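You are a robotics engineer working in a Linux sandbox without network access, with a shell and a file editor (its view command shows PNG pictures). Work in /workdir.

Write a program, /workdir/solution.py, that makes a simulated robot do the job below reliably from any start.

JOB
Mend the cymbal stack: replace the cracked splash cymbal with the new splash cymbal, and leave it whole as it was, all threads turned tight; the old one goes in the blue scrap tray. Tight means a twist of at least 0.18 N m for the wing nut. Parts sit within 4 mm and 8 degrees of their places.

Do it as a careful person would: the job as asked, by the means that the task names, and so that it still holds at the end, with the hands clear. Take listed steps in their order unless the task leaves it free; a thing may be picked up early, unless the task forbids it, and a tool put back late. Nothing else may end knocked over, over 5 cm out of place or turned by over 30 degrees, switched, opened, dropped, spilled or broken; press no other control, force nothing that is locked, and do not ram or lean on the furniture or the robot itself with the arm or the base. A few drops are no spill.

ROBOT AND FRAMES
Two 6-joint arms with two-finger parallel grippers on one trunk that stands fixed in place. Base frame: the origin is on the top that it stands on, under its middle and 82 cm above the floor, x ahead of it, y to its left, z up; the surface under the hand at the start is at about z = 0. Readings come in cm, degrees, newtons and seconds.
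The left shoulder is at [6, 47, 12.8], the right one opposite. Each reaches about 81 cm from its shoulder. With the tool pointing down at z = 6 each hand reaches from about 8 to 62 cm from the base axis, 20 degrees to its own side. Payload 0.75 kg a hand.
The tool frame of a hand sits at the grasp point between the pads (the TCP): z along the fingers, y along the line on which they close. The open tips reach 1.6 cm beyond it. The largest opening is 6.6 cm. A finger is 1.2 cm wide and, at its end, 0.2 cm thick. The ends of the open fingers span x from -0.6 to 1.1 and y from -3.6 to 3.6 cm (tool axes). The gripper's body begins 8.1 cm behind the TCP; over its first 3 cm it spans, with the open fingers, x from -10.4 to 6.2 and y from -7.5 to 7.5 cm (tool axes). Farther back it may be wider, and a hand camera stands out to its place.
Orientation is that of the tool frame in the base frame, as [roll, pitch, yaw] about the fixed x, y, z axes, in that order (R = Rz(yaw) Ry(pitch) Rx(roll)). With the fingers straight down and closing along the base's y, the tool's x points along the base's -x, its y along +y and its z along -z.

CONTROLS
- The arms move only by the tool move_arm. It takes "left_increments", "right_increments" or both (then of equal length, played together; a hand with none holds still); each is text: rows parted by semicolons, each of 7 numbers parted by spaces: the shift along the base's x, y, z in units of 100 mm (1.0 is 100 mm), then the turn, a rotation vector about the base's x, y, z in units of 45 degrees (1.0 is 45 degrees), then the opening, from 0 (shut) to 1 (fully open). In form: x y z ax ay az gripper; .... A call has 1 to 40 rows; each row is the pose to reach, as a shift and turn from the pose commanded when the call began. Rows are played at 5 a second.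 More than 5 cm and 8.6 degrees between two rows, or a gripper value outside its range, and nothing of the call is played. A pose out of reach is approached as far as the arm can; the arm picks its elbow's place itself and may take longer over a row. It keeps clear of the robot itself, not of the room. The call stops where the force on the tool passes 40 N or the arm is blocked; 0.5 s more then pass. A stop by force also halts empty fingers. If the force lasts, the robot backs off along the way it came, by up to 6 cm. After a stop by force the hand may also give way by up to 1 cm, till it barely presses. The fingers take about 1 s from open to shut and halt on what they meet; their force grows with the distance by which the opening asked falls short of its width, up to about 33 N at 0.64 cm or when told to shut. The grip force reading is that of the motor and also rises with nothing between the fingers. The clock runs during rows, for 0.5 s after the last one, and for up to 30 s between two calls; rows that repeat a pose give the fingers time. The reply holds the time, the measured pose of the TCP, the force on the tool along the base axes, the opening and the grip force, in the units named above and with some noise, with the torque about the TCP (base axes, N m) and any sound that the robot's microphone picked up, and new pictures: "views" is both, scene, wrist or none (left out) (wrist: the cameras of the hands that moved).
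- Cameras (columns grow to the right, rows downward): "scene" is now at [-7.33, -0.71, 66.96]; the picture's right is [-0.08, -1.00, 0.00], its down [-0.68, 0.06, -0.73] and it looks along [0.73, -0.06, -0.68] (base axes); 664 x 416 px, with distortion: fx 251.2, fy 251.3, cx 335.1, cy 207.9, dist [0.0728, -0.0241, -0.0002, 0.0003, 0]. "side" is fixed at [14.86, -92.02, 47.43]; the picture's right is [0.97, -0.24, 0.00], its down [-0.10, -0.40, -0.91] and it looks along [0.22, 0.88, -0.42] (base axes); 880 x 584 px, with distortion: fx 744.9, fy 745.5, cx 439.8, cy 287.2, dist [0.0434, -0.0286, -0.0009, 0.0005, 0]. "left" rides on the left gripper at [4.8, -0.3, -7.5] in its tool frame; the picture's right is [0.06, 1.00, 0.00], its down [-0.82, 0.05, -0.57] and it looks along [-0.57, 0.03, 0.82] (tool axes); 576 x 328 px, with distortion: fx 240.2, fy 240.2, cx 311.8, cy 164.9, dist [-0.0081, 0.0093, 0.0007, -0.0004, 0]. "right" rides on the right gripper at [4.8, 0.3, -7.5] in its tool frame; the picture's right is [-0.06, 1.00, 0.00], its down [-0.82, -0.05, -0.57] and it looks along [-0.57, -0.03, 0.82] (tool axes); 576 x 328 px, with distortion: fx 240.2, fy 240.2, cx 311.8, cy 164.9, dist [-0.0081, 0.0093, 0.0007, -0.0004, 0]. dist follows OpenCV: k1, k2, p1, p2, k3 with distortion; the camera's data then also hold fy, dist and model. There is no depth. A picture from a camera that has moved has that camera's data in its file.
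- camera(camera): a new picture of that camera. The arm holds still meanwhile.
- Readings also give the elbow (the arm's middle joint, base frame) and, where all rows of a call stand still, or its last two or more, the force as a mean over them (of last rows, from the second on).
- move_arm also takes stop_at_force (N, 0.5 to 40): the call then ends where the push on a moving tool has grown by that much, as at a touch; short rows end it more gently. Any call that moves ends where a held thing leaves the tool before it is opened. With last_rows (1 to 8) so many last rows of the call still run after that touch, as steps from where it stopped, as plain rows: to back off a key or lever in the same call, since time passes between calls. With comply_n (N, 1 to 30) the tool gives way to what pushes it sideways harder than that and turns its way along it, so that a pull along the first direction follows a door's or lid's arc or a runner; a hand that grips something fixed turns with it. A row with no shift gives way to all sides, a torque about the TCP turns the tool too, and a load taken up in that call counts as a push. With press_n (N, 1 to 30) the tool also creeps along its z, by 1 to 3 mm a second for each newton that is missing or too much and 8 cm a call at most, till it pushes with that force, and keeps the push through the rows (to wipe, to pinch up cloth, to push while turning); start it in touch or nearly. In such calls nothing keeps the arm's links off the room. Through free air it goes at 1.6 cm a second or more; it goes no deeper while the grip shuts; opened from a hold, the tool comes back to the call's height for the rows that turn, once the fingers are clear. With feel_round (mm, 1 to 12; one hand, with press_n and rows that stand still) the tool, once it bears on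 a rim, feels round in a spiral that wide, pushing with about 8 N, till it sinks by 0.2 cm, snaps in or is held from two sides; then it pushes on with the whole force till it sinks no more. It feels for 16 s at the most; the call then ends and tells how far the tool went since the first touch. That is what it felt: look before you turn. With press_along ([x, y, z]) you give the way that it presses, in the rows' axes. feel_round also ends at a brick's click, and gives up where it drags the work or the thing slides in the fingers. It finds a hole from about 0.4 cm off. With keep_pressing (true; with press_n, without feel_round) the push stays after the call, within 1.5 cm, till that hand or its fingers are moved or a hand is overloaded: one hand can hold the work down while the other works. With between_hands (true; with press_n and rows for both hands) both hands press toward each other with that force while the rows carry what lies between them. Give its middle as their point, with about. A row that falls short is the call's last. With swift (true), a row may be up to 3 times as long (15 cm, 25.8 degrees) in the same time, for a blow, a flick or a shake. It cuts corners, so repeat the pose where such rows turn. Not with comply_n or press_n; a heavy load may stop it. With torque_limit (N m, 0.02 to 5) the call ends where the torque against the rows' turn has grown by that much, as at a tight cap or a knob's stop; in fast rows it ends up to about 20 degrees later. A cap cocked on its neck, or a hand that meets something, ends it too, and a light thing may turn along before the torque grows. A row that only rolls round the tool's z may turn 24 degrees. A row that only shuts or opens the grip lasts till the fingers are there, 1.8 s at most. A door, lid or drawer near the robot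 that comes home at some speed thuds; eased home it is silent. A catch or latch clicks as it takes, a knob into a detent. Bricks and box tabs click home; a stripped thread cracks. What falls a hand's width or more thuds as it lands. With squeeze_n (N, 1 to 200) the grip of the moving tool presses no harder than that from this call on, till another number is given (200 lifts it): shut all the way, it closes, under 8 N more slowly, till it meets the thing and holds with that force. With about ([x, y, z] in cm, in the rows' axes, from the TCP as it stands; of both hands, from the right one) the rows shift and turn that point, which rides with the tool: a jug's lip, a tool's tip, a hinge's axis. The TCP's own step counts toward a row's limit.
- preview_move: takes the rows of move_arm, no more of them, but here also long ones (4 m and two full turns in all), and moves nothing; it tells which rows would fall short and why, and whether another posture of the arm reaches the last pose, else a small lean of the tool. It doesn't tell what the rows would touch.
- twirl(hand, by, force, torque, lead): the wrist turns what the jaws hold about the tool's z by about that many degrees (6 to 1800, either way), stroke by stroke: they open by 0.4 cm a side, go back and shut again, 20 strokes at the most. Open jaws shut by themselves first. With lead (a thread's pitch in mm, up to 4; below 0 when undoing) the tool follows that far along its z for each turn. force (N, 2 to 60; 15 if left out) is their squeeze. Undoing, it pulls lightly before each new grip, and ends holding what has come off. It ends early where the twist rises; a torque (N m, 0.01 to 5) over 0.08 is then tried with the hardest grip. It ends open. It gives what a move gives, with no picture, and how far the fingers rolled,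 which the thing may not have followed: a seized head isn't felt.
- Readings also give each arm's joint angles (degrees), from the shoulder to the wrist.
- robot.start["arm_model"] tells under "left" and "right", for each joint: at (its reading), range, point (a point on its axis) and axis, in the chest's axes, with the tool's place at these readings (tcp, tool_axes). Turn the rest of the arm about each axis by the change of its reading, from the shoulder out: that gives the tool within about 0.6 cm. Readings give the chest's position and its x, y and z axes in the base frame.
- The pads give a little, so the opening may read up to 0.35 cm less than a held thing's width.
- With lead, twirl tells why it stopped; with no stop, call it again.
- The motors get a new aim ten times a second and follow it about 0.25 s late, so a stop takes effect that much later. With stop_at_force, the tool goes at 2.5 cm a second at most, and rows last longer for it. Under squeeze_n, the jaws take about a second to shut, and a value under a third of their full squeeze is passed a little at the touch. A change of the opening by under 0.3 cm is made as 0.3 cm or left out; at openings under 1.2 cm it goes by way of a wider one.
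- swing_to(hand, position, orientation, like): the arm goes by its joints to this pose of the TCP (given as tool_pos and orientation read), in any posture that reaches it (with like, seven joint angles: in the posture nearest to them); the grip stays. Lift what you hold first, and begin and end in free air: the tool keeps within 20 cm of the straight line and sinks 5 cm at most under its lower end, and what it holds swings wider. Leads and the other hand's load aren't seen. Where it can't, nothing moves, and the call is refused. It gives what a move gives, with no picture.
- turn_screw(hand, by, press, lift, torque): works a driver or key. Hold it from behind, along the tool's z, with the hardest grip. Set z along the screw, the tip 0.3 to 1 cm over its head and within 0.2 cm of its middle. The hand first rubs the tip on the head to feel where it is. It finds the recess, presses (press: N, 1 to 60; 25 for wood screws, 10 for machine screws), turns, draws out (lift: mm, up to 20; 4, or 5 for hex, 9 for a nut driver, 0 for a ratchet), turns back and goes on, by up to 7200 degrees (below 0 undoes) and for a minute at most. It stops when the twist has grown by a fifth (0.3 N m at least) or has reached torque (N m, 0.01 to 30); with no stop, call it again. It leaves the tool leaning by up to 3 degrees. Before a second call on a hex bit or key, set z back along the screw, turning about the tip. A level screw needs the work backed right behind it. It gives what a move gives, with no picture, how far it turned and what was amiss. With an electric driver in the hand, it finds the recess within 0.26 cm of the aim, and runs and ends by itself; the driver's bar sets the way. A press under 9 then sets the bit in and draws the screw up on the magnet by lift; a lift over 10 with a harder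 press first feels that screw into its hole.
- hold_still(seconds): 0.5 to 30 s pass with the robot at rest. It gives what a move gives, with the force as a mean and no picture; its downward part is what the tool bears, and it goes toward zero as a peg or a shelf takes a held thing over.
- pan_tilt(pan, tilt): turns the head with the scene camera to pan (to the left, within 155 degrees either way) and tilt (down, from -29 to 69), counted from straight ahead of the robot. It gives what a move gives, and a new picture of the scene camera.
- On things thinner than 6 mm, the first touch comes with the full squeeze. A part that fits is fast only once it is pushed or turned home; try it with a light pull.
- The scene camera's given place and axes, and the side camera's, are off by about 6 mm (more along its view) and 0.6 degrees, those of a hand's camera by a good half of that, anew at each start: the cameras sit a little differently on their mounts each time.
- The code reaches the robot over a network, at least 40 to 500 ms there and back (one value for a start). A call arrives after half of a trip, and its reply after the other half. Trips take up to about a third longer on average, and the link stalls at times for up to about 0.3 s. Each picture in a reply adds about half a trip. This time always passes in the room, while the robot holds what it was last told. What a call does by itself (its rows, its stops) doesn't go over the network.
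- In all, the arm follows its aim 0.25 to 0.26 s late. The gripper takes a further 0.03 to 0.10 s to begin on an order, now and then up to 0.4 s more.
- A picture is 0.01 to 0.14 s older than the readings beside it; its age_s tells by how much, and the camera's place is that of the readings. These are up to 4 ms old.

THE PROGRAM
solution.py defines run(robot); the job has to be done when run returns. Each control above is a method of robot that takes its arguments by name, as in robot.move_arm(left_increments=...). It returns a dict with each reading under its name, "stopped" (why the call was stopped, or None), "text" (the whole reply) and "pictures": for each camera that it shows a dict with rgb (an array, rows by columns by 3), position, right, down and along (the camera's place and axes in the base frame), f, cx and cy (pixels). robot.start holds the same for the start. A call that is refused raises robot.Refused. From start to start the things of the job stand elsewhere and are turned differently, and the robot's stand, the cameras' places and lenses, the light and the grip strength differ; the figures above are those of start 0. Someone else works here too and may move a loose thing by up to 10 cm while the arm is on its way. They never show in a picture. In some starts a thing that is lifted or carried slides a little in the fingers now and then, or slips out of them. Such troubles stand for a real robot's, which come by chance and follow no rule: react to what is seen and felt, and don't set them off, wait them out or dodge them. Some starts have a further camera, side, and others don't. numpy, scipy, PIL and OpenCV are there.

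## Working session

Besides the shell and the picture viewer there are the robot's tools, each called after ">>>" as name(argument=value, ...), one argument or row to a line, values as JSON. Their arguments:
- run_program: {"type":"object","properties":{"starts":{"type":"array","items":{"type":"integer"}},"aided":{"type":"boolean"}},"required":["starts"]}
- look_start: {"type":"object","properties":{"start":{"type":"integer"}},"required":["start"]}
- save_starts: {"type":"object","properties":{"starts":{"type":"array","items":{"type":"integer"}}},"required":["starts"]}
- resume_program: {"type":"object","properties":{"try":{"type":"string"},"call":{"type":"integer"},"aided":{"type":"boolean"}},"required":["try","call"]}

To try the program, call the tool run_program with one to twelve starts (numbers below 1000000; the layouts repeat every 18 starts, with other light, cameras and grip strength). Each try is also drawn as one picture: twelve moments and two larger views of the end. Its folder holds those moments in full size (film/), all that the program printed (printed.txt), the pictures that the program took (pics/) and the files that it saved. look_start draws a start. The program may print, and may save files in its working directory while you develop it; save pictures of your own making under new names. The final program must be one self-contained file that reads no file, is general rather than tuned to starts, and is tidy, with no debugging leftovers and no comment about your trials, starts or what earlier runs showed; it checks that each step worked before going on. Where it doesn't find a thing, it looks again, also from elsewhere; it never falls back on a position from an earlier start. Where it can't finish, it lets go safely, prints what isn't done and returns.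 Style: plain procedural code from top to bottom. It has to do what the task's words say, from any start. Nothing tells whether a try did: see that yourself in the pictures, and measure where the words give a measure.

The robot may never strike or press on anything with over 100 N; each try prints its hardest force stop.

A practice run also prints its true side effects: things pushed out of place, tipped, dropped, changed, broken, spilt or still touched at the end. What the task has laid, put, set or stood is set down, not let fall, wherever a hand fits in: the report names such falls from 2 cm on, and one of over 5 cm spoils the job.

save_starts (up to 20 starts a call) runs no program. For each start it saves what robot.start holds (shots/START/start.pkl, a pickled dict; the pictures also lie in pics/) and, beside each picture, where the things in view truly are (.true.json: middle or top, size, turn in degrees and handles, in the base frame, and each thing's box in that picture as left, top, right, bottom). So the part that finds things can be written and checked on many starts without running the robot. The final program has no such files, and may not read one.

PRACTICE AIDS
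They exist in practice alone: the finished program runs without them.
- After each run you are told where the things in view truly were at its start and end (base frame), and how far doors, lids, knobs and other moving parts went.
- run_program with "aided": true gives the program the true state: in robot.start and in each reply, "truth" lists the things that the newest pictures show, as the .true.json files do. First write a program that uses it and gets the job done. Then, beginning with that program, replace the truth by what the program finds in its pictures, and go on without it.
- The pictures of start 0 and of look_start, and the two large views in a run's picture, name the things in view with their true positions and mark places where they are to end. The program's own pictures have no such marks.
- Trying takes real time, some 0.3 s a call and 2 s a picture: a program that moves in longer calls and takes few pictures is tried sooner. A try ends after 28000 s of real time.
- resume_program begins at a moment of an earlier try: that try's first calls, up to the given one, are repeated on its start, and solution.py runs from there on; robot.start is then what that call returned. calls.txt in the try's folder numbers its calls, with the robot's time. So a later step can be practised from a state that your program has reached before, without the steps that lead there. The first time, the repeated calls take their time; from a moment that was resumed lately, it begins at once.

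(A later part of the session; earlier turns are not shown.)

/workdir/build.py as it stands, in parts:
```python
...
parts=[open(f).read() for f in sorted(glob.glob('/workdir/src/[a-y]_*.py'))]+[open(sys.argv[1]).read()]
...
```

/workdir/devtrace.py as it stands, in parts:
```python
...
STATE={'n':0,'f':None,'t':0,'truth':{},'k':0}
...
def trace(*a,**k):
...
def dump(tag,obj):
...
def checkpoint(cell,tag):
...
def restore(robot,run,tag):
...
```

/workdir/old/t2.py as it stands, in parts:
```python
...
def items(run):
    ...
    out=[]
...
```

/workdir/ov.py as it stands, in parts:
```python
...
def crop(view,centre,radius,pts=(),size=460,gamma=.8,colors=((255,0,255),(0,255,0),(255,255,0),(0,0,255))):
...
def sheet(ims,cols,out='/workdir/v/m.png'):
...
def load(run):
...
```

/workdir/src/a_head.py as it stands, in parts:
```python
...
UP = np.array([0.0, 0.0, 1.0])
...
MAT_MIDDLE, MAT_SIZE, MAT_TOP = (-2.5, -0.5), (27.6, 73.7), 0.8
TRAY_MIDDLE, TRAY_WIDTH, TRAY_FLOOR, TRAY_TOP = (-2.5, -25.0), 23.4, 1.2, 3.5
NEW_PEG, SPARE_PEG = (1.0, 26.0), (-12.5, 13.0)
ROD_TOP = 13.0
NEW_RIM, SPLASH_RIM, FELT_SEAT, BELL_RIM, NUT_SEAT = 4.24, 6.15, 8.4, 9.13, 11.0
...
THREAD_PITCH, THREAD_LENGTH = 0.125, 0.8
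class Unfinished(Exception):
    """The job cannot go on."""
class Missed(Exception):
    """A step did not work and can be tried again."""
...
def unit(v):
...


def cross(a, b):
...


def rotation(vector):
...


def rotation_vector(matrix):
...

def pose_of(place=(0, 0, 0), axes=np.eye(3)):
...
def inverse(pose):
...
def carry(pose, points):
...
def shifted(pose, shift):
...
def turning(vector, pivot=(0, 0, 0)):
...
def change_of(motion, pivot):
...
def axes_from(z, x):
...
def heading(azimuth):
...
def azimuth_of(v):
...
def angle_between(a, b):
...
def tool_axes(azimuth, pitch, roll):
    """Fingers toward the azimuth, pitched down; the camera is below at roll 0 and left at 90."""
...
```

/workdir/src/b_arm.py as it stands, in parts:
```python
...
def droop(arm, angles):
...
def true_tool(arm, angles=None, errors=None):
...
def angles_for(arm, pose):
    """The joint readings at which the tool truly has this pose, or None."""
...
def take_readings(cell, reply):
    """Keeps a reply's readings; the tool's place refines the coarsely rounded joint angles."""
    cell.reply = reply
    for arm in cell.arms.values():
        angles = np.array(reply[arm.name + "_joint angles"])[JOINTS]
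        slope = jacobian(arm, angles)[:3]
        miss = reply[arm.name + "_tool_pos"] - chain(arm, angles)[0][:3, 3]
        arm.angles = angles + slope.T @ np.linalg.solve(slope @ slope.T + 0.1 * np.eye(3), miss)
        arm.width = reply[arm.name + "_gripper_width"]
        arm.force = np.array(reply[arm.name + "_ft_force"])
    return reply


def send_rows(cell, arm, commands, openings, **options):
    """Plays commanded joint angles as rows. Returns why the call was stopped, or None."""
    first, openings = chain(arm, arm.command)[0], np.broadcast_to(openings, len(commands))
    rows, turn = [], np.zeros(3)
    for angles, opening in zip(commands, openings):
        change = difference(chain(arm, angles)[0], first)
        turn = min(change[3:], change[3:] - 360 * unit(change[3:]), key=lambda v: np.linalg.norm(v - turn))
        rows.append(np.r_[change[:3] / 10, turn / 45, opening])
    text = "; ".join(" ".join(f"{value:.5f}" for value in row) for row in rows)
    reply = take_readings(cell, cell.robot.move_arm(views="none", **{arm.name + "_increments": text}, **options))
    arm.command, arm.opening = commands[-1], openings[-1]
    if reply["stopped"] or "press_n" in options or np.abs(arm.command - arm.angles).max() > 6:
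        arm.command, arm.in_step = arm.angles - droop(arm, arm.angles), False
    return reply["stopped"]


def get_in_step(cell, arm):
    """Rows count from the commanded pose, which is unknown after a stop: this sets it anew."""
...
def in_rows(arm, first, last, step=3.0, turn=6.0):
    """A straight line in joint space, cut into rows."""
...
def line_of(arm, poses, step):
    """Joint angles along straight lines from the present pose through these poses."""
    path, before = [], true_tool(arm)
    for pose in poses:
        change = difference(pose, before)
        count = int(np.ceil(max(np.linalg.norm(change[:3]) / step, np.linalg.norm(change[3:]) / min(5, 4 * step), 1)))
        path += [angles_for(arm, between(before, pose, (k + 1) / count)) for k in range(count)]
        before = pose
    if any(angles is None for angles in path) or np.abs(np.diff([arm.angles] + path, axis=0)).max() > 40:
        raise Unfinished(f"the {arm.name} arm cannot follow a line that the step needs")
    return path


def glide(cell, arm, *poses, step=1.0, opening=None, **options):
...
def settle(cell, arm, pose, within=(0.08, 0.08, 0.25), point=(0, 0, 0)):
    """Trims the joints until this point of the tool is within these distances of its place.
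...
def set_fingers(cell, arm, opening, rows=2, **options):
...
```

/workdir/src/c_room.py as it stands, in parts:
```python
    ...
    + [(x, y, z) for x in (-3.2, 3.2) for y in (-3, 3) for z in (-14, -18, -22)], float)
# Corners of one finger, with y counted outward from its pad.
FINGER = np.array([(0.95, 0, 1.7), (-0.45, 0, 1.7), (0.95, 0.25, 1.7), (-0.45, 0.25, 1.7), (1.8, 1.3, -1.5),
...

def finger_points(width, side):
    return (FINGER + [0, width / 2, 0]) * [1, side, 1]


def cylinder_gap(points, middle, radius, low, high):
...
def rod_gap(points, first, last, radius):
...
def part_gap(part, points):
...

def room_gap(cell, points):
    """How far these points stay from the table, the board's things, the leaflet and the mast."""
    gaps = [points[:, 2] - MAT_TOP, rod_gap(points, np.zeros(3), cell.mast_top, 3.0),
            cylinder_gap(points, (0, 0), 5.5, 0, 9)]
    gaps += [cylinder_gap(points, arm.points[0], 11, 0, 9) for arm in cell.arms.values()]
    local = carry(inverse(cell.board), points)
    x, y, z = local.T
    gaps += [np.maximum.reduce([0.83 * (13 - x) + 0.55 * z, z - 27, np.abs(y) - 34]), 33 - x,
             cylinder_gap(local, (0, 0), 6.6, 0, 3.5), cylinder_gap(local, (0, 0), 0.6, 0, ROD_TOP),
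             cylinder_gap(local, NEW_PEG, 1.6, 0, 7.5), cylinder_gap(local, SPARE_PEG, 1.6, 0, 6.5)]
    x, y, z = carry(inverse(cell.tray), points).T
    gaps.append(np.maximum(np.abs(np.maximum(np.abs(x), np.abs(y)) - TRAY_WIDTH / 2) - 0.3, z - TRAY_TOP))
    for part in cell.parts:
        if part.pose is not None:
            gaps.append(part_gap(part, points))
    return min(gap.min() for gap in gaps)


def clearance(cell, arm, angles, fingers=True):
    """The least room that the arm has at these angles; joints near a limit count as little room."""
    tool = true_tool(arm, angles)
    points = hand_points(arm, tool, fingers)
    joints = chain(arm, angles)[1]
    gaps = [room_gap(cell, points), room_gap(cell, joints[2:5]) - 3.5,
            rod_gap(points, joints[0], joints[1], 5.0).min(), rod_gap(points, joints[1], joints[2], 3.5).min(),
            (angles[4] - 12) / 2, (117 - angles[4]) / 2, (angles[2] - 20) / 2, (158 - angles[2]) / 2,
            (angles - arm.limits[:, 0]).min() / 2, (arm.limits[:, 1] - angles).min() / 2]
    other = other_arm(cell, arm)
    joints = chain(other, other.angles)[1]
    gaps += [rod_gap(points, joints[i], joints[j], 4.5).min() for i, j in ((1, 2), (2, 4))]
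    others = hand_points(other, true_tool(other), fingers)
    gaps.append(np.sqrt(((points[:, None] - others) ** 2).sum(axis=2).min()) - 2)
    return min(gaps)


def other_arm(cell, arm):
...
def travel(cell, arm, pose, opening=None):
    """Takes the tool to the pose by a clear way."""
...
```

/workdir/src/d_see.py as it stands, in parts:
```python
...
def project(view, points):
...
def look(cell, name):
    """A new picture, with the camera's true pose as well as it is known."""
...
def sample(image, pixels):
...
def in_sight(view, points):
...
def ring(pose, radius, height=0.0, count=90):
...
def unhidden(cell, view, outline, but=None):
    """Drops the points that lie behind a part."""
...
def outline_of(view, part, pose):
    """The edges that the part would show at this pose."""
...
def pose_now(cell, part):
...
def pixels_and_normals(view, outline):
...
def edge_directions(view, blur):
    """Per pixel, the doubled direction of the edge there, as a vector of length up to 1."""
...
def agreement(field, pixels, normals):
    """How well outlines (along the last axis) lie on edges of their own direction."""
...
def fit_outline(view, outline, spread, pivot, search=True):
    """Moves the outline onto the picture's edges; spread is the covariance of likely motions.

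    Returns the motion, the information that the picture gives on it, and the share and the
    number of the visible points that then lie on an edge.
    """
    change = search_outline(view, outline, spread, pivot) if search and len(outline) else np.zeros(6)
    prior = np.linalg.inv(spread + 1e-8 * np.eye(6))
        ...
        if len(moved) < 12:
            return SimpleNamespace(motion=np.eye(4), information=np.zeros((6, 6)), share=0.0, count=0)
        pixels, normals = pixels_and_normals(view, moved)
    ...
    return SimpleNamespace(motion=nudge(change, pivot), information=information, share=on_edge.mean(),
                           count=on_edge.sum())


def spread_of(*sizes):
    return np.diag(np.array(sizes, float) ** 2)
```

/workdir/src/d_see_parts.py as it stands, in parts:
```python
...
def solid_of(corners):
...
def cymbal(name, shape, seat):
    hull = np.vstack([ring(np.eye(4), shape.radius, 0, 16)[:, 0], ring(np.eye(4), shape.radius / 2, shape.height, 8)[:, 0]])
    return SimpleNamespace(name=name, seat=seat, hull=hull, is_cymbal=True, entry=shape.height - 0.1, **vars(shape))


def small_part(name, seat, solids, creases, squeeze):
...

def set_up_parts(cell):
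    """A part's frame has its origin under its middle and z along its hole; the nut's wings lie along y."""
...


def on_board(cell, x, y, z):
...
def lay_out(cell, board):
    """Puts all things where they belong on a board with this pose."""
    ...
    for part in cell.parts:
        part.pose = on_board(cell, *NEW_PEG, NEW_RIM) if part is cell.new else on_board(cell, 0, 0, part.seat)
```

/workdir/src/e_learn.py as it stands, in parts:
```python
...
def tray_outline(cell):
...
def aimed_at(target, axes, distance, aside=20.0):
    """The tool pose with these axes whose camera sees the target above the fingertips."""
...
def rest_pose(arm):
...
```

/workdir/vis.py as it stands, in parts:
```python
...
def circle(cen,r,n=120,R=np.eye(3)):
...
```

View /workdir/v/m.png

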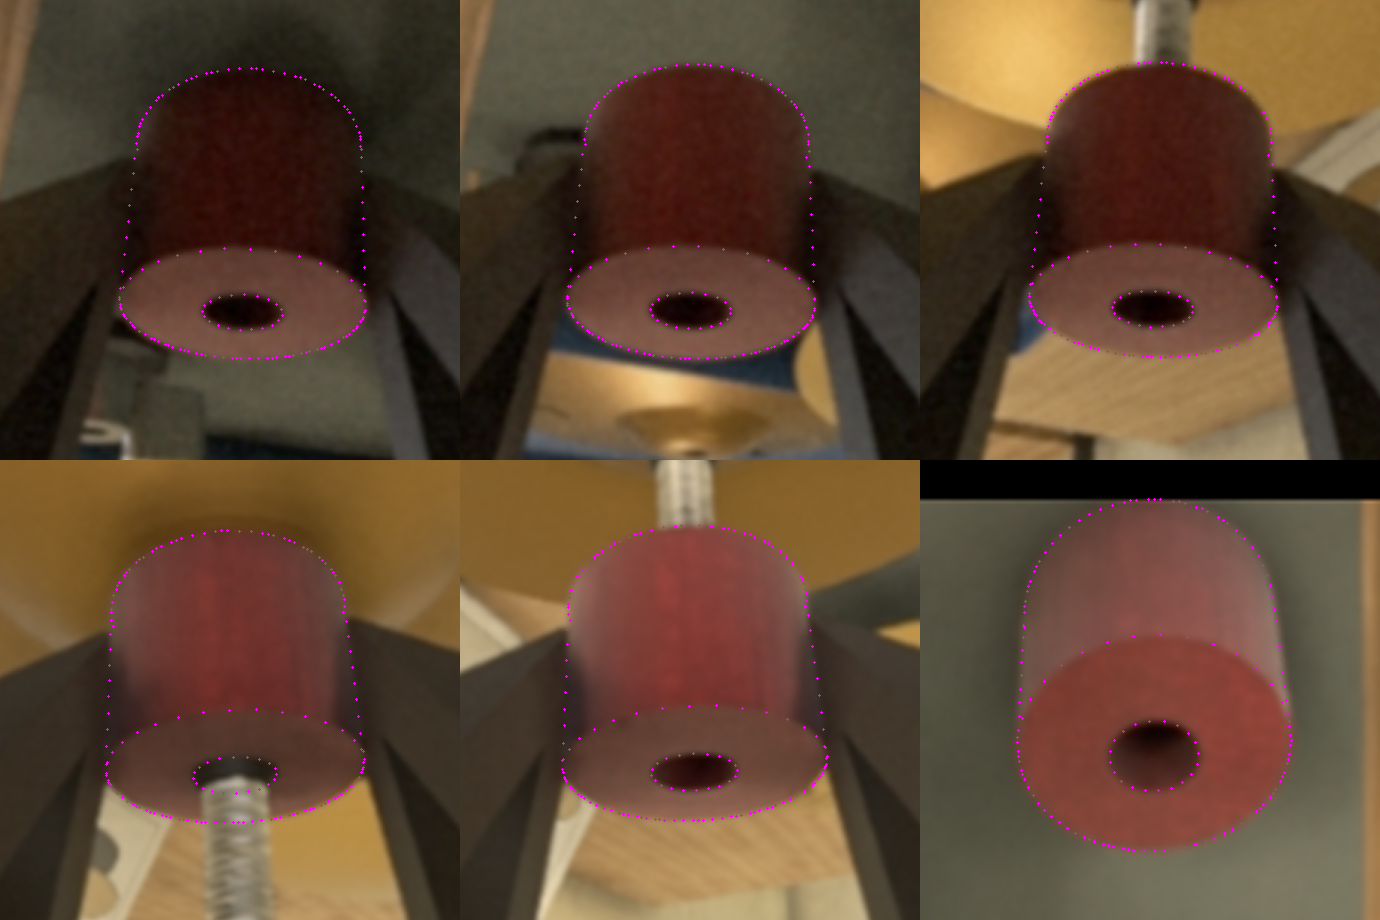

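```bash
cd /workdir; python3 - <<'E'
s=open('src/c_room.py').read()
a=s.index('# Corners of one finger'); b=s.index('def finger_points')
s=s[:a]+'''# Sections through a finger: z, the span along x, and the thickness outward from the pad.
FINGER_SECTIONS = np.array([(-6.2, -2.4, 2.6, 2.5), (-4.2, -2.0, 3.0, 2.5), (-1.5, -1.4, 1.8, 1.3), (1.7, -0.45, 0.95, 0.25)])
FINGER = np.array([(np.interp(z, *FINGER_SECTIONS.T[[0, x]]), out * np.interp(z, *FINGER_SECTIONS.T[[0, 3]]), z)
                   for z in (1.7, 0.7, -0.4, -1.5, -2.8, -4.2, -6.2) for x in (1, 2) for out in (0, 1)])


'''+s[b:]
a=s.index('def room_gap'); b=s.index('def clearance')
s=s[:a]+'''def things_gap(cell, points, but=None):
    """How far these points stay from the stand, the pegs, the tray's walls and the parts."""
    local = carry(inverse(cell.board), points)
    gaps = [cylinder_gap(local, (0, 0), 6.6, 0, 3.5), cylinder_gap(local, (0, 0), 0.6, 0, ROD_TOP),
            cylinder_gap(local, NEW_PEG, 1.6, 0, 7.5), cylinder_gap(local, SPARE_PEG, 1.6, 0, 6.5)]
    x, y, z = carry(inverse(cell.tray), points).T
    gaps.append(np.maximum(np.abs(np.maximum(np.abs(x), np.abs(y)) - TRAY_WIDTH / 2 + 0.1) - 0.2, z - TRAY_TOP))
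    gaps += [part_gap(part, points) for part in cell.parts if part.pose is not None and part is not but]
    return min(gap.min() for gap in gaps)


def floor_under(cell, points):
    in_tray = np.abs(carry(inverse(cell.tray), points)[..., :2]).max(axis=-1) < TRAY_WIDTH / 2
    on_mat = (np.abs(carry(inverse(cell.board), points)[..., :2] - MAT_MIDDLE) < np.array(MAT_SIZE) / 2).all(axis=-1)
    return np.where(in_tray, TRAY_FLOOR, np.where(on_mat, MAT_TOP, 0.0))


def room_gap(cell, points):
    """How far these points stay from the table, the things on it, the leaflet, the wall and the mast."""
    x, y, z = carry(inverse(cell.board), points).T
    gaps = [z - MAT_TOP, rod_gap(points, np.zeros(3), cell.mast_top, 3.0), cylinder_gap(points, (0, 0), 5.5, 0, 9),
            np.maximum.reduce([0.83 * (13 - x) + 0.55 * z, z - 27, np.abs(y) - 34]), 33 - x]
    gaps += [cylinder_gap(points, arm.points[0], 11, 0, 9) for arm in cell.arms.values()]
    return min(things_gap(cell, points), *(gap.min() for gap in gaps))


'''+s[b:]
open('src/c_room.py','w').write(s)

s=open('src/b_arm.py').read()
s=s.replace('''        arm.force = np.array(reply[arm.name + "_ft_force"])
    return reply
''','''        arm.force = np.array(reply[arm.name + "_ft_force"])  #dev
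        if arm.held and arm.width < arm.held.gripped_width / 2:
            trace("LOST", arm.held.name, arm.width, carry(true_tool(arm), arm.held.in_hand[:3, 3]))  #dev
            let_go(arm, None)
    return reply


def let_go(arm, pose):
    """Notes that the hand's part now rests at this pose, or somewhere unknown."""
    arm.held.pose, arm.held.last_place = pose, carry(true_tool(arm), arm.held.in_hand[:3, 3])
    arm.held = None
''')
s=s.replace('''    reply = take_readings(cell, cell.robot.move_arm(views="none", **{arm.name + "_increments": text}, **options))
''','''    part = arm.held
    reply = take_readings(cell, cell.robot.move_arm(views="none", **{arm.name + "_increments": text}, **options))
''')
s=s.replace('''        arm.command, arm.in_step = arm.angles - droop(arm, arm.angles), False
    return reply["stopped"]
''','''        arm.command, arm.in_step = arm.angles - droop(arm, arm.angles), False
    if part and not arm.held:
        raise Missed(f"the {part.name} slipped out of the fingers")
    return reply["stopped"]
''')
s=s.replace('raise Unfinished(f"the {arm.name} arm cannot follow','raise Missed(f"the {arm.name} arm cannot follow')
open('src/b_arm.py','w').write(s)

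s=open('src/d_see.py').read()
s=s.replace('share=0.0, count=0)','share=0.0, count=0, miss=1.0)')
s=s.replace('''count=on_edge.sum())''','''count=on_edge.sum(), miss=np.minimum(np.abs(offsets), 1).mean())''')
s=s.replace('''def spread_of(*sizes):
    return np.diag(np.array(sizes, float) ** 2)
''','''def spread_of(*sizes, axes=np.eye(3)):
    turn = np.kron(np.eye(2), axes)
    return turn @ np.diag(np.array(sizes, float) ** 2) @ turn.T
''')
open('src/d_see.py','w').write(s)

s=open('src/d_see_parts.py').read()
s=s.replace('''    hull = np.vstack([ring(np.eye(4), shape.radius, 0, 16)[:, 0], ring(np.eye(4), shape.radius / 2, shape.height, 8)[:, 0]])
''','''    rings = ((1, 0, 18), (0.65, 0.3, 12), (0.3, 0.6, 6), (0.01, 1, 1))
    hull = np.vstack([ring(np.eye(4), out * shape.radius, up * shape.height, count)[:, 0] for out, up, count in rings])
''')
s=s.replace('''def set_up_parts(cell):''','''def squashed(part, share):
    """The soft part as it looks when it is pressed to this share of its width."""
    solids = [solid_of(solid.corners * [1, share, 1]) for solid in part.solids]
    return small_part(part.name, part.seat, solids, part.creases * [1, share, 1], part.squeeze)


def set_up_parts(cell):''')
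s=s.replace('''        part.pose = on_board(cell, *NEW_PEG, NEW_RIM) if part is cell.new else on_board(cell, 0, 0, part.seat)
''','''        part.pose = on_board(cell, *NEW_PEG, NEW_RIM) if part is cell.new else on_board(cell, 0, 0, part.seat)
        part.last_place = part.pose[:3, 3]


def entry_of(cell, part):
    """Where the rod enters the part, counted from the rod's foot."""
    return carry(inverse(cell.board) @ pose_now(cell, part), UP * part.entry)


def on_rod(cell, part):
    if part.pose is None:
        return False
    x, y, z = entry_of(cell, part)
    return np.hypot(x, y) < 0.7 and 5 < z < ROD_TOP - 0.4


def in_tray(cell, part):
    if part.pose is None:
        return False
    pose = inverse(cell.tray) @ part.pose
    return np.abs(pose[:2, 3]).max() < 2.2 and pose[2, 3] < TRAY_FLOOR + 0.7 and angle_between(pose[:3, 2], UP) < 5
''')
open('src/d_see_parts.py','w').write(s)
E
cat > src/f_find.py <<'E'
# ------------------------------------------------------------------------- finding the parts again

def fit_part(cell, view, part, pose, spread, pivot=None, shape=None, search=True):
    """The pose near this one at which the part lies on the picture's edges, and how well it does."""
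    pivot = carry(pose, UP * part.height / 2) if pivot is None else pivot
    for search in (search, False):
        outline = unhidden(cell, view, outline_of(view, shape or part, pose), but=part)
        fit = fit_outline(view, outline, spread, pivot, search)
        pose = fit.pose = fit.motion @ pose
    fit.good = fit.share > (0.7 if part.is_cymbal else 0.5) and fit.count > 30
    if part is cell.felt:
        fit.good &= redness(view, carry(pose, UP * 1.6)) > 0.1
    trace("fit", part.name, carry(inverse(cell.board), pose[:3, 3]), rotation_vector(pose), share=fit.share, n=fit.count, miss=fit.miss)  #dev
    return fit


def redness(view, points):
    red, green, blue = np.moveaxis(sample(cv2.blur(view.shade, (5, 5)), project(view, points)), -1, 0)
    return (red - 2 * green + blue) / (red + 0.02)


def see_again(cell, view, part, shift=0.4, lean=2.0, spin=6.0):
    """Corrects the pose of a resting part from a picture. Tells whether the part is there."""
    fit = fit_part(cell, view, part, part.pose, spread_of(shift, shift, 0.15, lean, lean, spin if part is cell.nut else 0.01))
    note(cell, "again", view, part, fit.pose)  #dev
    if fit.good:
        part.pose, part.last_place = fit.pose, fit.pose[:3, 3]
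    return fit.good


def see_held(cell, arm):
    """Measures how the part sits in the fingers: a cymbal from the head, the others from the hand."""
    part = arm.held
    view = look(cell, "scene" if part.is_cymbal else arm.name)
    tool = true_tool(arm)
    pivot, pose = carry(tool, UP * 0.6), tool @ part.in_hand
    fits = []
    for wide in (1, 3):
        sizes = (0.3, 0.1, 0.3, 2.0, 2.0, 1.0) if part.is_cymbal else (0.15, 0.03, 0.15, 0.7, 3.0, 1.0)
        spread = spread_of(*np.multiply(sizes, wide), axes=tool[:3, :3])
        shape = squashed(part, 0.92) if part is cell.felt else part
        fits.append(fit_part(cell, view, part, pose, spread, pivot, shape))
        if fits[-1].share > 0.8:
            break
    fit = max(fits, key=lambda fit: fit.share)
    if part is cell.felt:
        fits = [fit_part(cell, view, part, fit.pose, spread, pivot, squashed(part, share), search=False)
                for share in np.arange(0.83, 1.0, 0.02)]
        fit = min(fits, key=lambda fit: fit.miss)
    note(cell, "held", view, part, fit.pose)  #dev
    trace("held change", change_of(inverse(tool) @ fit.pose @ inverse(part.in_hand), part.in_hand[:3, 3]))  #dev
    if fit.good:
        part.in_hand = inverse(tool) @ fit.pose
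    return fit.good


def resting_axes(cell, part):
    """The ways in which the part may lie on a flat top, each with the height of its origin."""
    if part is cell.nut:
        return [(rotation(UP * spin), 0.0) for spin in range(0, 180, 15)]
    return [(np.eye(3), 0.0)]


def search_view(cell, view, part, around, reach):
    """Tries the part's outline at all places near this one and fits it at the likeliest."""
    field = edge_directions(view, 2.0)
    tile = np.array(list(product(np.arange(-3, 3, 0.3), np.arange(-3, 3, 0.3), [0.0])))
    steps = np.arange(-round(reach / 6), round(reach / 6) + 1) * 6
    guesses = []
    for middle in np.array(list(product(steps + around[0], steps + around[1], [0.0]))):
        places = middle + tile
        places[:, 2] = floor_under(cell, places)
        places = places[in_sight(view, places + UP)]
        if part is cell.felt and len(places):
            places = places[redness(view, places + UP * 1.6) > 0.1]
        for axes, height in resting_axes(cell, part) if len(places) else []:
            outline = outline_of(view, part, pose_of(places.mean(axis=0) + UP * height, axes)) - places.mean(axis=0)
            outline = outline[::1 + len(outline) // 70]
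            scores = agreement(field, *pixels_and_normals(view, outline + places[:, None, None])) / len(outline)
            guesses.append((scores.max(), pose_of(places[scores.argmax()] + UP * height, axes)))
    guesses.sort(key=lambda guess: -guess[0])
    trace("guesses", [(round(float(g[0]), 2), carry(inverse(cell.board), g[1][:3, 3]).round(1).tolist()) for g in guesses[:4]])  #dev
    spread = spread_of(0.25, 0.25, 0.1, 1, 1, 8 if part is cell.nut else 0.01)
    fits = [fit_part(cell, view, part, pose, spread) for score, pose in guesses[:4] if score > 0.3]
    fit = max((fit for fit in fits if fit.good), key=lambda fit: fit.share, default=None)
    note(cell, "search", view, part, fit and fit.pose)  #dev
    if fit:
        part.pose, part.last_place = fit.pose, fit.pose[:3, 3]
    return fit is not None


def look_from(cell, arm, target, distance, turns=(0, 30, -30, 60, -60)):
    """A picture of the target by this hand's camera, or None if the hand cannot get there."""
    outward = azimuth_of(target - arm.points[0])
    for turn, pitch, roll in product(turns, (65, 80, 50, 35), (0, 180)):
        pose = aimed_at(target, tool_axes(outward + turn, pitch, roll), distance, 25)
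        angles = angles_for(arm, pose)
        if angles is not None and clearance(cell, arm, angles) > 3:
            travel(cell, arm, pose)
            return look(cell, arm.name)
    return None


def find_part(cell, part):
    """Looks for a part that is not where it was: on the rod, near its last place, then all over."""
    part.pose = None
    free = [arm for arm in cell.arms.values() if not arm.held]
    around = part.last_place * [1, 1, 0] + UP
    for arm in free:
        set_fingers(cell, arm, 1.0)
    stations = [(around, 28, (0, 30, -30)), (around, 30, (50, 70)), (around, 30, (-50, -70))]
    stations += [(on_board(cell, x, y, 1)[:3, 3], 32, (0, 30, -30)) for x in (-14, 4) for y in (0, -22, 22)]
    for target, distance, turns in stations:
        arm = min(free, key=lambda arm: np.linalg.norm(target - arm.points[0]))
        view = look_from(cell, arm, target, distance, turns)
        if view is None:
            continue
        if np.linalg.norm(carry(inverse(cell.board), around)[:2]) < 3:
            for spin, rise in product((0, 45, 90, 135) if part is cell.nut else (0,), (0, 0.8)):
                part.pose = on_board(cell, 0, 0, part.seat + rise) @ turning(UP * spin)
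                if see_again(cell, view, part, 0.15, 4, 15) and on_rod(cell, part):
                    return
            part.pose = None
        if search_view(cell, view, part, target, 18):
            return
    raise Unfinished(f"the {part.name} was not found again")


def see_tray(cell):
    """Corrects the tray's pose from the head's picture. Tells how far it had moved, or None."""
    view = look(cell, "scene")
    for shift, turn in ((0.4, 1.5), (4, 10)):
        outline = unhidden(cell, view, tray_outline(cell))
        fit = fit_outline(view, outline, spread_of(shift, shift, 0.05, 0.1, 0.1, turn), cell.tray[:3, 3])
        trace("tray", change_of(fit.motion, cell.tray[:3, 3]), share=fit.share, n=fit.count)  #dev
        if fit.share > 0.65 and fit.count > 20:
            before, cell.tray = cell.tray, fit.motion @ cell.tray
            return np.linalg.norm(cell.tray[:3, 3] - before[:3, 3])
    return None


E
cat > src/g_handle.py <<'E'
# ------------------------------------------------------------------------ taking and setting down

def plan_of(poses, room=9.0, **details):
    return SimpleNamespace(poses=poses, room=room, **details)


def best_plan(cell, arm, plans, enough=2.5):
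    """The first of these plans whose tool poses all leave enough room, else the roomiest."""
    best = plan_of([], 0.6)
    for plan in plans:
        path = []
        for pose in plan.poses:
            angles = angles_for(arm, pose) if plan.room > best.room else None
            if angles is None or (path and np.abs(angles - path[-1]).max() > 60):
                break
            plan.room = min(plan.room, clearance(cell, arm, angles, fingers=False))
            path.append(angles)
        if len(path) == len(plan.poses) and plan.room > best.room:
            best = plan
        if best.room >= enough:
            break
    trace("plan", arm.name, {k: v for k, v in vars(best).items() if np.isscalar(v)})  #dev
    if not best.poses:
        raise Missed(f"the {arm.name} arm has no room for the next move")
    return best


def azimuths(arm, place, step=15, first=0):
    """All headings of the hand, from the one straight out from the shoulder."""
    outward = azimuth_of(place - arm.points[0]) + first
    return [outward + turn for turn in sorted(range(-180, 180, step), key=abs)]


def backed(pose, distance):
    return pose @ pose_of((0, 0, -distance))


def held_at(part, place, azimuth, tilt=0.0):
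    """The tool pose that holds the part's entry at this place, its far side tilted down."""
    x, z = part.in_hand[0, :3], part.in_hand[2, :3]
    ahead = z if abs(z[2]) < 0.95 else -x
    axes = rotation(heading(azimuth + 90) * tilt) @ rotation(UP * (azimuth - azimuth_of(ahead)))
    return pose_of(place - axes[:, 2] * part.entry, axes) @ inverse(part.in_hand)


def take_hold(cell, arm, part, in_hand, widths):
    """Shuts the fingers, and checks by their opening that the part is between them."""
    set_fingers(cell, arm, 0.0, rows=4, squeeze_n=200 if part.is_cymbal else part.squeeze)
    trace("shut", part.name, arm.width, cell.reply[arm.name + "_gripper_force"])  #dev
    if not widths[0] < arm.width < widths[1]:
        set_fingers(cell, arm, 1.0)
        return False
    arm.held, part.pose, part.in_hand, part.gripped_width = part, None, in_hand, arm.width
    return True


def finger_room(cell, part, poses, opening):
    points = np.vstack([carry(pose, finger_points(6.6 * opening, side)) for pose in poses for side in (1, -1)])
    if (points[:, 2] - floor_under(cell, points)).min() < 0.15:
        return 0.0
    return 9.0 if on_rod(cell, part) else 3 * things_gap(cell, points, but=part)


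def small_grips(cell, arm, part):
    """Ways to grip the felt by its side, or the nut by its wings' ends or by its hub."""
    place = part.pose[:3, 3]
    if part is cell.felt:
        spins = [azimuth - azimuth_of(part.pose[:3, 0]) for azimuth in azimuths(arm, place, 20)]
        ways = [(spin, 0, pitch, 1.5, 0.9, 0.8, (2.3, 3.6)) for pitch in (60, 75, 45, 90) for spin in spins]
    else:
        ways = [(spin, 0, pitch, 1.8, 0.5, 1.0, (4.8, 5.5)) for pitch in (90, 70, 55, 40) for spin in (0, 180)]
        ways += [(spin, 90, pitch, 1.6, 0.7, 0.6, (1.4, 2.0)) for pitch in (90, 70, 55, 40) for spin in (0, 180)]
    for roll, (spin, azimuth, pitch, height, back, opening, widths) in product((0, 180), ways):
        grip = backed(pose_of(UP * height, tool_axes(azimuth, pitch, roll)), back)
        pose = part.pose @ turning(UP * spin) @ grip
        away = shifted(pose, UP * (ROD_TOP + 2.5 - place[2])) if on_rod(cell, part) else backed(shifted(pose, UP), 5)
        room = finger_room(cell, part, [pose, backed(pose, 2), backed(pose, 4)], opening)
        yield plan_of([backed(pose, 5), pose, away], room, spin=spin, pitch=pitch, grip=grip, opening=opening, widths=widths)


def pick_small(cell, arm, part):
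    plan = best_plan(cell, arm, small_grips(cell, arm, part))
    expected = part.pose
    travel(cell, arm, plan.poses[0], plan.opening)
    if not see_again(cell, look(cell, arm.name), part):
        part.pose = None
        raise Missed(f"the {part.name} is not where it was")
    if np.linalg.norm(part.pose[:3, 3] - expected[:3, 3]) > 0.8:
        raise Missed(f"the {part.name} has moved")
    hover, grip, away = (part.pose @ inverse(expected) @ pose for pose in plan.poses)
    from_rod = on_rod(cell, part)
    glide(cell, arm, backed(grip, 2.5), grip, step=0.6)
    settle(cell, arm, grip, (0.12, 0.12, 0.2))
    set_fingers(cell, arm, min(plan.opening, (plan.widths[1] + 0.4) / 6.6))
    in_hand = inverse(true_tool(arm)) @ part.pose @ turning(UP * plan.spin)
    if not take_hold(cell, arm, part, shifted(in_hand, [0, -in_hand[1, 3], 0]), plan.widths):
        glide(cell, arm, hover)
        raise Missed(f"the fingers missed the {part.name}")
    tool = true_tool(arm)
    if from_rod:
        glide(cell, arm, shifted(tool, UP * (away[2, 3] - tool[2, 3])), step=0.3)
    else:
        glide(cell, arm, shifted(tool, UP), away, step=0.5)
    see_held(cell, arm)


def park(cell, arm):
    """Stands the nut or the felt on the mat in front of the stack."""
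    part = arm.held
    spots = [(-13, 1), (-13, -7), (-13, 6)] if part is cell.felt else [(-13, -7), (-13, 6.5), (-13, 1)]
    plans = []
    for spot in spots:
        place = on_board(cell, *spot, MAT_TOP)[:3, 3]
        room = things_gap(cell, part.hull + place)
        for azimuth in azimuths(arm, place):
            pose = held_at(part, place, azimuth)
            plans.append(plan_of([shifted(pose, UP * 4), pose, backed(pose, 5)], place=place, azimuth=azimuth,
                                 room=min(2 * room, finger_room(cell, part, [shifted(pose, UP * 0.3)], 1.0))))
    plan = best_plan(cell, arm, plans)
    travel(cell, arm, plan.poses[0])
    see_held(cell, arm)
    pose = held_at(part, plan.place, plan.azimuth)
    glide(cell, arm, shifted(pose, UP * 0.5))
    settle(cell, arm, shifted(pose, UP * 0.5), (0.3, 0.3, 0.2))
    glide(cell, arm, shifted(pose, -UP * 0.15), step=0.2)
    release_small(cell, arm, MAT_TOP)


def release_small(cell, arm, height):
    part, tool = arm.held, true_tool(arm)
    pose = tool @ part.in_hand
    let_go(arm, pose_of([*pose[:2, 3], height], rotation(UP * azimuth_of(pose[:3, 0]))))
    set_fingers(cell, arm, 1.0)
    glide(cell, arm, backed(tool, 5), step=0.7)
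    if not see_again(cell, look(cell, arm.name), part):
        part.pose = None
        raise Missed(f"the {part.name} did not stay where it was set")


# A cymbal is pinched by its rim, one finger under it. It is tipped for this, so that the hand
# stays above the table.

TIP = 20.0
PINCH_WIDTHS = (0.07, 0.45)


def pinch_on(part, azimuth, roll):
    """The tool's pose in the frame of a cymbal that it pinches."""
    axes = tool_axes(azimuth, -part.slope, roll)
    return pose_of(-part.radius * heading(azimuth) + axes[:, 2] * 0.6, axes)


def lower_tip_at(tip, azimuth, pitch, roll):
    """The pose of the open hand whose lower fingertip is at this place."""
    axes = tool_axes(azimuth, pitch, roll)
    return pose_of(tip - axes @ [0, -3.3 * np.sign(axes[2, 1]), 1.6], axes)


def scoop_poses(part, pose, azimuth, pitch, roll):
    """The open hand's way to having its lower fingertip under the rim of a resting cymbal."""
    ahead = unit(heading(azimuth) - pose[:3, 2] * (heading(azimuth) @ pose[:3, 2]))
    tip = pose[:3, 3] + ahead * (2.0 - part.radius) - UP * (0.45 + 2.0 * np.tan(np.radians(pitch)))
    under = lower_tip_at(tip, azimuth, pitch, roll)
    return [shifted(under, UP * 4 - 3 * heading(azimuth)), shifted(under, -3 * heading(azimuth)), under]


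def cymbal_grips(cell, arm, part, first):
    entry = carry(part.pose, UP * part.entry)
    lift = ROD_TOP + 3 - entry[2] if on_rod(cell, part) else 7
    for azimuth, pitch, roll in product(first, (18, 26), (90, -90)):
        tipping = turning(heading(azimuth + 90) * TIP, entry + 1.5 * heading(azimuth))
        pinch = tipping @ pose_of(entry - UP * part.entry) @ pinch_on(part, azimuth, roll)
        poses = scoop_poses(part, part.pose, azimuth, pitch, roll) + [pinch, shifted(pinch, UP * lift)]
        yield plan_of(poses, azimuth=azimuth, pitch=pitch, roll=roll)


def pick_cymbal(cell, arm, part):
    headings = [-arm.side * (90 + turn) for turn in sorted(range(-60, 61, 10), key=abs)]
    plan = best_plan(cell, arm, cymbal_grips(cell, arm, part, headings))
    travel(cell, arm, plan.poses[0], 1.0)
    if not see_again(cell, look(cell, arm.name), part, 0.2, 3.0) and not see_again(cell, look(cell, "scene"), part, 0.2, 3.0):
        part.pose = None
        raise Missed(f"the {part.name} is not where it was")
    plan = next(other for other in cymbal_grips(cell, arm, part, [plan.azimuth])
                if (other.pitch, other.roll) == (plan.pitch, plan.roll))
    hover, before, under, pinch, lifted = plan.poses
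    glide(cell, arm, before)
    settle(cell, arm, before, (0.2, 0.2, 0.15))
    glide(cell, arm, under, step=0.5)
    glide(cell, arm, pinch, opening=0.4, step=0.4)
    if not take_hold(cell, arm, part, inverse(pinch_on(part, plan.azimuth, plan.roll)), PINCH_WIDTHS):
        glide(cell, arm, under, before, hover, step=0.5)
        raise Missed(f"the fingers missed the {part.name}")
    part.roll = plan.roll
    glide(cell, arm, lifted, step=0.3)


def pick(cell, arm, part):
    """Sees to it that this hand holds the part."""
    if arm.held is part:
        return
    if part.pose is None:
        find_part(cell, part)
    (pick_cymbal if part.is_cymbal else pick_small)(cell, arm, part)


def thread_onto_rod(cell, arm, over_rod):
    """Lowers the held part's hole over the rod's end, feeling round for it if it catches there."""
    part = arm.held
    glide(cell, arm, over_rod(ROD_TOP + 1.3), step=0.6)
    see_held(cell, arm)
    glide(cell, arm, over_rod(ROD_TOP + 0.4), step=0.25)
    settle(cell, arm, over_rod(ROD_TOP + 0.4), (0.07, 0.07, 0.25), carry(part.in_hand, UP * part.entry))
    in_hand, pressing = part.in_hand, over_rod(ROD_TOP - 1.0)
    glide(cell, arm, pressing, step=0.2)
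    for radius in (0.25, 0.4, 0.55, None):
        see_held(cell, arm)
        trace("entry", entry_of(cell, part), arm.force)  #dev
        if entry_of(cell, part)[2] < ROD_TOP - 0.5:
            return np.linalg.norm(entry_of(cell, part)[:2]) < 0.6
        if radius:
            glide(cell, arm, *(shifted(pressing, radius * heading(turn)) for turn in range(0, 400, 45)), pressing, step=0.2)
    part.in_hand = in_hand
    return False


def put_on_rod(cell, arm, height):
    """Slides the held part down the rod until it rests at this height, and lets go of it."""
    part = arm.held
    tilt, seat = TIP if part.is_cymbal else 0.0, on_board(cell, 0, 0, height)
    lowest = height + part.entry + (0.4 if part.is_cymbal else -0.1)

    def over_rod(level, azimuth):
        return held_at(part, on_board(cell, 0, 0, level)[:3, 3], azimuth, tilt)

    def leaving(azimuth):
        if part.is_cymbal:
            return scoop_poses(part, seat, azimuth, 14, part.roll)[::-1]
        return [backed(over_rod(lowest, azimuth), 5)]

    plan = best_plan(cell, arm, (plan_of([over_rod(ROD_TOP + 3, azimuth), over_rod(lowest, azimuth)] + leaving(azimuth),
                                         azimuth=azimuth) for azimuth in azimuths(arm, seat[:3, 3], 10)))
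    travel(cell, arm, plan.poses[0])
    if not thread_onto_rod(cell, arm, lambda level: over_rod(level, plan.azimuth)):
        glide(cell, arm, over_rod(ROD_TOP + 3, plan.azimuth), step=0.4)
        raise Missed(f"the {part.name} did not go over the rod")
    glide(cell, arm, over_rod(lowest, plan.azimuth), step=0.25)
    trace("lowest", entry_of(cell, part), arm.force)  #dev
    if part.is_cymbal:
        let_go(arm, seat)
        set_fingers(cell, arm, 0.5)
        under, before, hover = leaving(plan.azimuth)
        glide(cell, arm, under, opening=1.0, step=0.3)
        glide(cell, arm, before, hover, step=0.6)
        if not see_again(cell, look(cell, arm.name), part, 0.2, 4.0) and not see_again(cell, look(cell, "scene"), part, 0.2, 4.0):
            part.pose = None
    else:
        release_small(cell, arm, height)
    if not on_rod(cell, part):
        raise Missed(f"the {part.name} is not on the rod")


def stand_by(cell, arm):
    """Takes the hand, with what it holds, out of the other hand's way."""
    if not arm.held:
        return travel(cell, arm, rest_pose(arm), 1.0)
    places = [np.array([x, y * arm.side, z]) for z in (24, 28) for y in (32, 26) for x in (30, 34)]
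    plans = (plan_of([held_at(arm.held, place, azimuth, 35)]) for place in places for azimuth in azimuths(arm, place)[:3])
    return travel(cell, arm, best_plan(cell, arm, plans, 3).poses[0])


def hand_over(cell, giver):
    """Passes the cymbal to the other hand, which pinches the opposite side of its rim."""
    part, taker = giver.held, other_arm(cell, giver)
    stand_by(cell, taker)
    plans = []
    for x, z, turn in product((30, 34, 38), (24, 28), (80, 70, 60)):
        place, azimuth = np.array([x, 0, z]), turn * giver.side
        pinch = pose_of(place - UP * part.entry) @ pinch_on(part, azimuth, 90)
        if all(angles is not None and clearance(cell, taker, angles, fingers=False) > 2.5
               for angles in (angles_for(taker, pinch), angles_for(taker, backed(pinch, 6)))):
            plans.append(plan_of([held_at(part, place, -azimuth)], azimuth=azimuth))
    plan = best_plan(cell, giver, plans)
    travel(cell, giver, plan.poses[0])
    see_held(cell, giver)
    pose = pose_now(cell, part)
    grip = pinch_on(part, plan.azimuth, 90)
    pinch = pose_of(pose[:3, 3], axes_from(pose[:3, 2], heading(0))) @ grip
    travel(cell, taker, backed(pinch, 6), 1.0)
    glide(cell, taker, pinch)
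    settle(cell, taker, pinch, (0.2, 0.2, 0.15))
    if giver.held is not part or not take_hold(cell, taker, part, inverse(grip), PINCH_WIDTHS):
        glide(cell, taker, backed(pinch, 6))
        raise Missed(f"the {taker.name} hand did not get hold of the {part.name}")
    giver.held, part.roll = None, 90
    set_fingers(cell, giver, 1.0)
    glide(cell, giver, backed(true_tool(giver), 6))


def tray_plans(cell, part):
    """The far rim is set on the tray's floor and the near rim is let down on the lower finger.

    That finger then stands up and leaves toward a corner, where the rim cannot follow it.
    """
    floor = carry(cell.tray, UP * TRAY_FLOOR)
    for azimuth in (110, 100, 120, 90, 130, 80, 70, 60):
        ahead = heading(azimuth)
        far = floor + ahead * 10.5
        down = held_at(part, far, azimuth, 21)
        rim = carry(down @ part.in_hand, part.hull[:18])
        down = shifted(down, far - rim[rim[:, 2].argmin()] + cross(UP, ahead) * (cross(UP, ahead) @ (rim[rim[:, 2].argmin()] - rim.mean(axis=0))))
        corner = max((carry(cell.tray, (x, y, TRAY_FLOOR)) for x in (-9.2, 9.2) for y in (-9.2, 9.2)), key=lambda corner: -corner @ ahead)
        tips = [(far - ahead * 17.3 + UP * 4.1, 24), (far - ahead * 18.2 + UP * 2.0, 45), (far - ahead * 19 + UP * 1.2, 62),
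                (corner + UP * 1.1, 70), (corner + UP * 7, 70)]
        yield plan_of([shifted(down, UP * 6), shifted(down, UP * 0.7), down]
                      + [lower_tip_at(tip, azimuth, pitch, part.roll) for tip, pitch in tips], azimuth=azimuth)


def lay_in_tray(cell, arm):
    part = arm.held
    see_held(cell, arm)
    see_tray(cell)
    plan = best_plan(cell, arm, tray_plans(cell, part))
    travel(cell, arm, plan.poses[0])
    see_held(cell, arm)
    moved = see_tray(cell)
    if moved is None or moved > 1.5:
        stand_by(cell, arm)
        raise Missed("the scrap tray is not where it was")
    plan = next(other for other in tray_plans(cell, part) if other.azimuth == plan.azimuth)
    glide(cell, arm, plan.poses[1])
    settle(cell, arm, plan.poses[1], (0.2, 0.2, 0.2))
    glide(cell, arm, plan.poses[2], step=0.2)
    let_go(arm, cell.tray @ pose_of(UP * TRAY_FLOOR))
    set_fingers(cell, arm, 0.4)
    for pose in plan.poses[3:]:
        glide(cell, arm, pose, opening=1.0, step=0.5)
        note(cell, "tray", look(cell, arm.name), part, None)  #dev
    stand_by(cell, arm)
    if not see_again(cell, look(cell, "scene"), part, 1.0, 2.0) or not in_tray(cell, part):
        raise Missed(f"the {part.name} does not lie flat in the tray")


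E
cat > src/h_nut.py <<'E'
# ------------------------------------------------------------------------------- turning the nut

def nut_arm(cell):
    return min(cell.arms.values(), key=lambda arm: np.linalg.norm(cell.board[:3, 3] - arm.points[0]))


def wing_grip(cell, arm, direction):
    """The upright pose on the wings' ends that leaves the last joint most travel in this direction."""
    azimuth = azimuth_of(cell.nut.pose[:3, 0])
    place = on_board(cell, 0, 0, cell.nut.pose[2, 3] + 2.2)[:3, 3]
    for pose in (pose_of(place, tool_axes(azimuth + turn, 90, 0)) for turn in (0, 180)):
        angles = angles_for(arm, pose)
        if angles is not None and -115 <= angles[5] * direction < 70:
            return pose
    raise Unfinished("the wing nut is out of reach")


def see_nut_on_rod(cell, arm):
    """Brings the open hand over the nut and measures how high it is and how its wings stand."""
    nut = cell.nut
    travel(cell, arm, backed(wing_grip(cell, arm, 1), 5), 1.0)
    view = look(cell, arm.name)
    spread = spread_of(0.1, 0.1, 0.4, 1, 1, 15)
    fit = max((fit_part(cell, view, nut, nut.pose @ turning(UP * spin), spread) for spin in (0, 45, 90, 135)),
              key=lambda fit: fit.share)
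    note(cell, "nutrod", view, nut, fit.pose)  #dev
    nut.pose = fit.pose if fit.good else None
    if not on_rod(cell, nut):
        raise Missed("the wing nut is not seen on the rod")


def grip_wings(cell, arm, direction):
    pose = wing_grip(cell, arm, direction)
    roll(cell, arm, angles_for(arm, pose)[5] - arm.angles[5], 20)
    if np.linalg.norm(true_tool(arm)[:3, 3] - pose[:3, 3]) > 0.6:
        glide(cell, arm, pose, step=0.6)
    settle(cell, arm, pose, (0.1, 0.1, 0.25))
    set_fingers(cell, arm, 0.0, squeeze_n=cell.nut.squeeze)
    if not 4.8 < arm.width < 5.5:
        leave_nut(cell, arm)
        raise Missed("the fingers missed the nut's wings")


def turn_nut(cell, arm, angle, step=15.0, **options):
    """Turns the gripped nut, clockwise from above, and keeps track of its pose."""
    before = arm.angles[5]
    stopped = roll(cell, arm, angle, step, **options)
    turned = arm.angles[5] - before
    height = cell.nut.pose[2, 3] - THREAD_PITCH * turned / 360
    cell.nut.pose = pose_of(on_board(cell, 0, 0, height)[:3, 3], rotation(UP * azimuth_of(true_tool(arm)[:3, 0])))
    trace("turn", turned, height, carry(inverse(cell.board), true_tool(arm)[:3, 3]), arm.width, cell.reply[arm.name + "_ft_torque"], stopped)  #dev
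    return stopped


def leave_nut(cell, arm):
    set_fingers(cell, arm, 1.0)
    glide(cell, arm, shifted(true_tool(arm), UP * 5), step=0.7)


def nut_is_free(cell, arm):
    """Pulls lightly at the gripped nut and lowers it again."""
    tool, command = true_tool(arm), arm.command
    glide(cell, arm, shifted(tool, UP * 0.7), step=0.2)
    rise = true_tool(arm)[2, 3] - tool[2, 3]
    trace("pull", rise)  #dev
    send_rows(cell, arm, in_rows(arm, arm.command, command, 0.25) + [command], 0.0)
    return rise > 0.45


def unscrew_nut(cell):
    arm = nut_arm(cell)
    see_nut_on_rod(cell, arm)
    for stroke in range(40):
        grip_wings(cell, arm, -1)
        turn_nut(cell, arm, -90 - arm.angles[5])
        if cell.nut.pose[2, 3] > NUT_SEAT + THREAD_LENGTH - 0.1 and nut_is_free(cell, arm):
            cell.nut.pose[2, 3] = NUT_SEAT + THREAD_LENGTH
            return leave_nut(cell, arm)
        set_fingers(cell, arm, 1.0)
    leave_nut(cell, arm)
    raise Missed("the wing nut does not come loose")


E
cat >> devtrace.py <<'E'
__all__+=['note']
NAMES={'wing nut':'wing nut','red felt':'thick felt','bell cymbal':'bell cymbal','cracked splash':'cracked splash cymbal','new splash':'new splash cymbal'}
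def note(cell,tag,view,part,pose):
    t=STATE['truth'].get(NAMES[part.name]); st=STATE['truth'].get('cymbal stand')
    if 'S' not in STATE and st: STATE['S']=np.array([*st['centre'][:2],0])
    if t and 'S' in STATE:
        true=np.array(t['centre'])-STATE['S']
        est=None if pose is None else pose[:3,3]+pose[:3,2]*(part.height/2+.02)-cell.board[:3,3]
        trace('NOTE',tag,part.name,'true',true,'tilt',t.get('tilt'),'yaw',t.get('yaw'),'err',None if est is None else est-true)
    v=dict(vars(view)); v['shade']=(v['shade']*255).round().astype(np.uint8); del v['light']
    STATE['k']+=1
    pickle.dump((v,part.name,pose,t,cell.board),open(f"n_{STATE['n']:04d}_{STATE['k']}_{tag}.pkl",'wb'))
E
cat >> ov.py <<'E'
def noted(f):
    v,name,pose,t,board=pickle.load(open(f,'rb')); v=SimpleNamespace(**v); v.shade=v.shade.astype(np.float32)/255; v.light=v.shade**2.2
    return v,name,pose,t,board
def show_notes(files,cols=4,size=340,whole=False):
    c=SimpleNamespace(); set_up_parts(c); ims=[]
    for f in files:
        v,name,pose,t,board=noted(f); part=next(p for p in c.parts if p.name==name)
        if pose is None or whole:
            im=(np.clip(v.shade,0,1)**.8*255).astype(np.uint8)[:,:,::-1].copy()
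            if pose is not None:
                for u,w in project(v,outline_of(v,part,pose)[:,0]): cv2.circle(im,(int(u),int(w)),1,(255,0,255),-1)
            im=cv2.resize(im,(size,size*im.shape[0]//im.shape[1]),interpolation=cv2.INTER_AREA)
        else: im=crop(v,carry(pose,UP*part.height/2),part.radius*1.45,[outline_of(v,part,pose)],size)
        cv2.putText(im,'/'.join(f.split('/')[-2:])[4:-4],(3,12),0,.42,(255,255,255),1); ims.append(im)
    sheet(ims,cols)
E
cat > x6.py <<'E'
def upgrade(cell):
    old=cell.parts; tray=cell.tray; set_up_parts(cell); lay_out(cell,cell.board); return old
def run(robot):
    cell=restore(robot,'022_start4','bellon'); upgrade(cell); take_readings(cell,robot.start)
    cell.cracked.pose=cell.tray@pose_of(UP*1.2); cell.new.pose=on_board(cell,0,0,SPLASH_RIM)
    cell.nut.pose=on_board(cell,-13.5,-7,MAT_TOP)@turning(UP*90); cell.nut.last_place=cell.nut.pose[:3,3]
    arm=cell.arms['right']; look(cell,'scene')
    for k in range(4):
        try: pick(cell,arm,cell.nut); break
        except Missed as e: trace('MISSED',e)
    checkpoint(cell,'nutup')
    put_on_rod(cell,arm,NUT_SEAT+THREAD_LENGTH)
    checkpoint(cell,'nuton')
    see_nut_on_rod(cell,arm)
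    for k in range(18):
        grip_wings(cell,arm,1)
        note(cell,'stroke',look(cell,arm.name),cell.nut,cell.nut.pose)
        checkpoint(cell,f'in{k}')
        if turn_nut(cell,arm,90-arm.angles[5],15 if k<11 else 5,torque_limit=.15): break
        set_fingers(cell,arm,1.0)
    set_fingers(cell,arm,0.0,rows=4); trace(cell.reply['right_ft_torque'])
    leave_nut(cell,arm); see_nut_on_rod(cell,arm)
E
python3 build.py x6.py && python3 -c "import solution"
```

```text
(no output)
```

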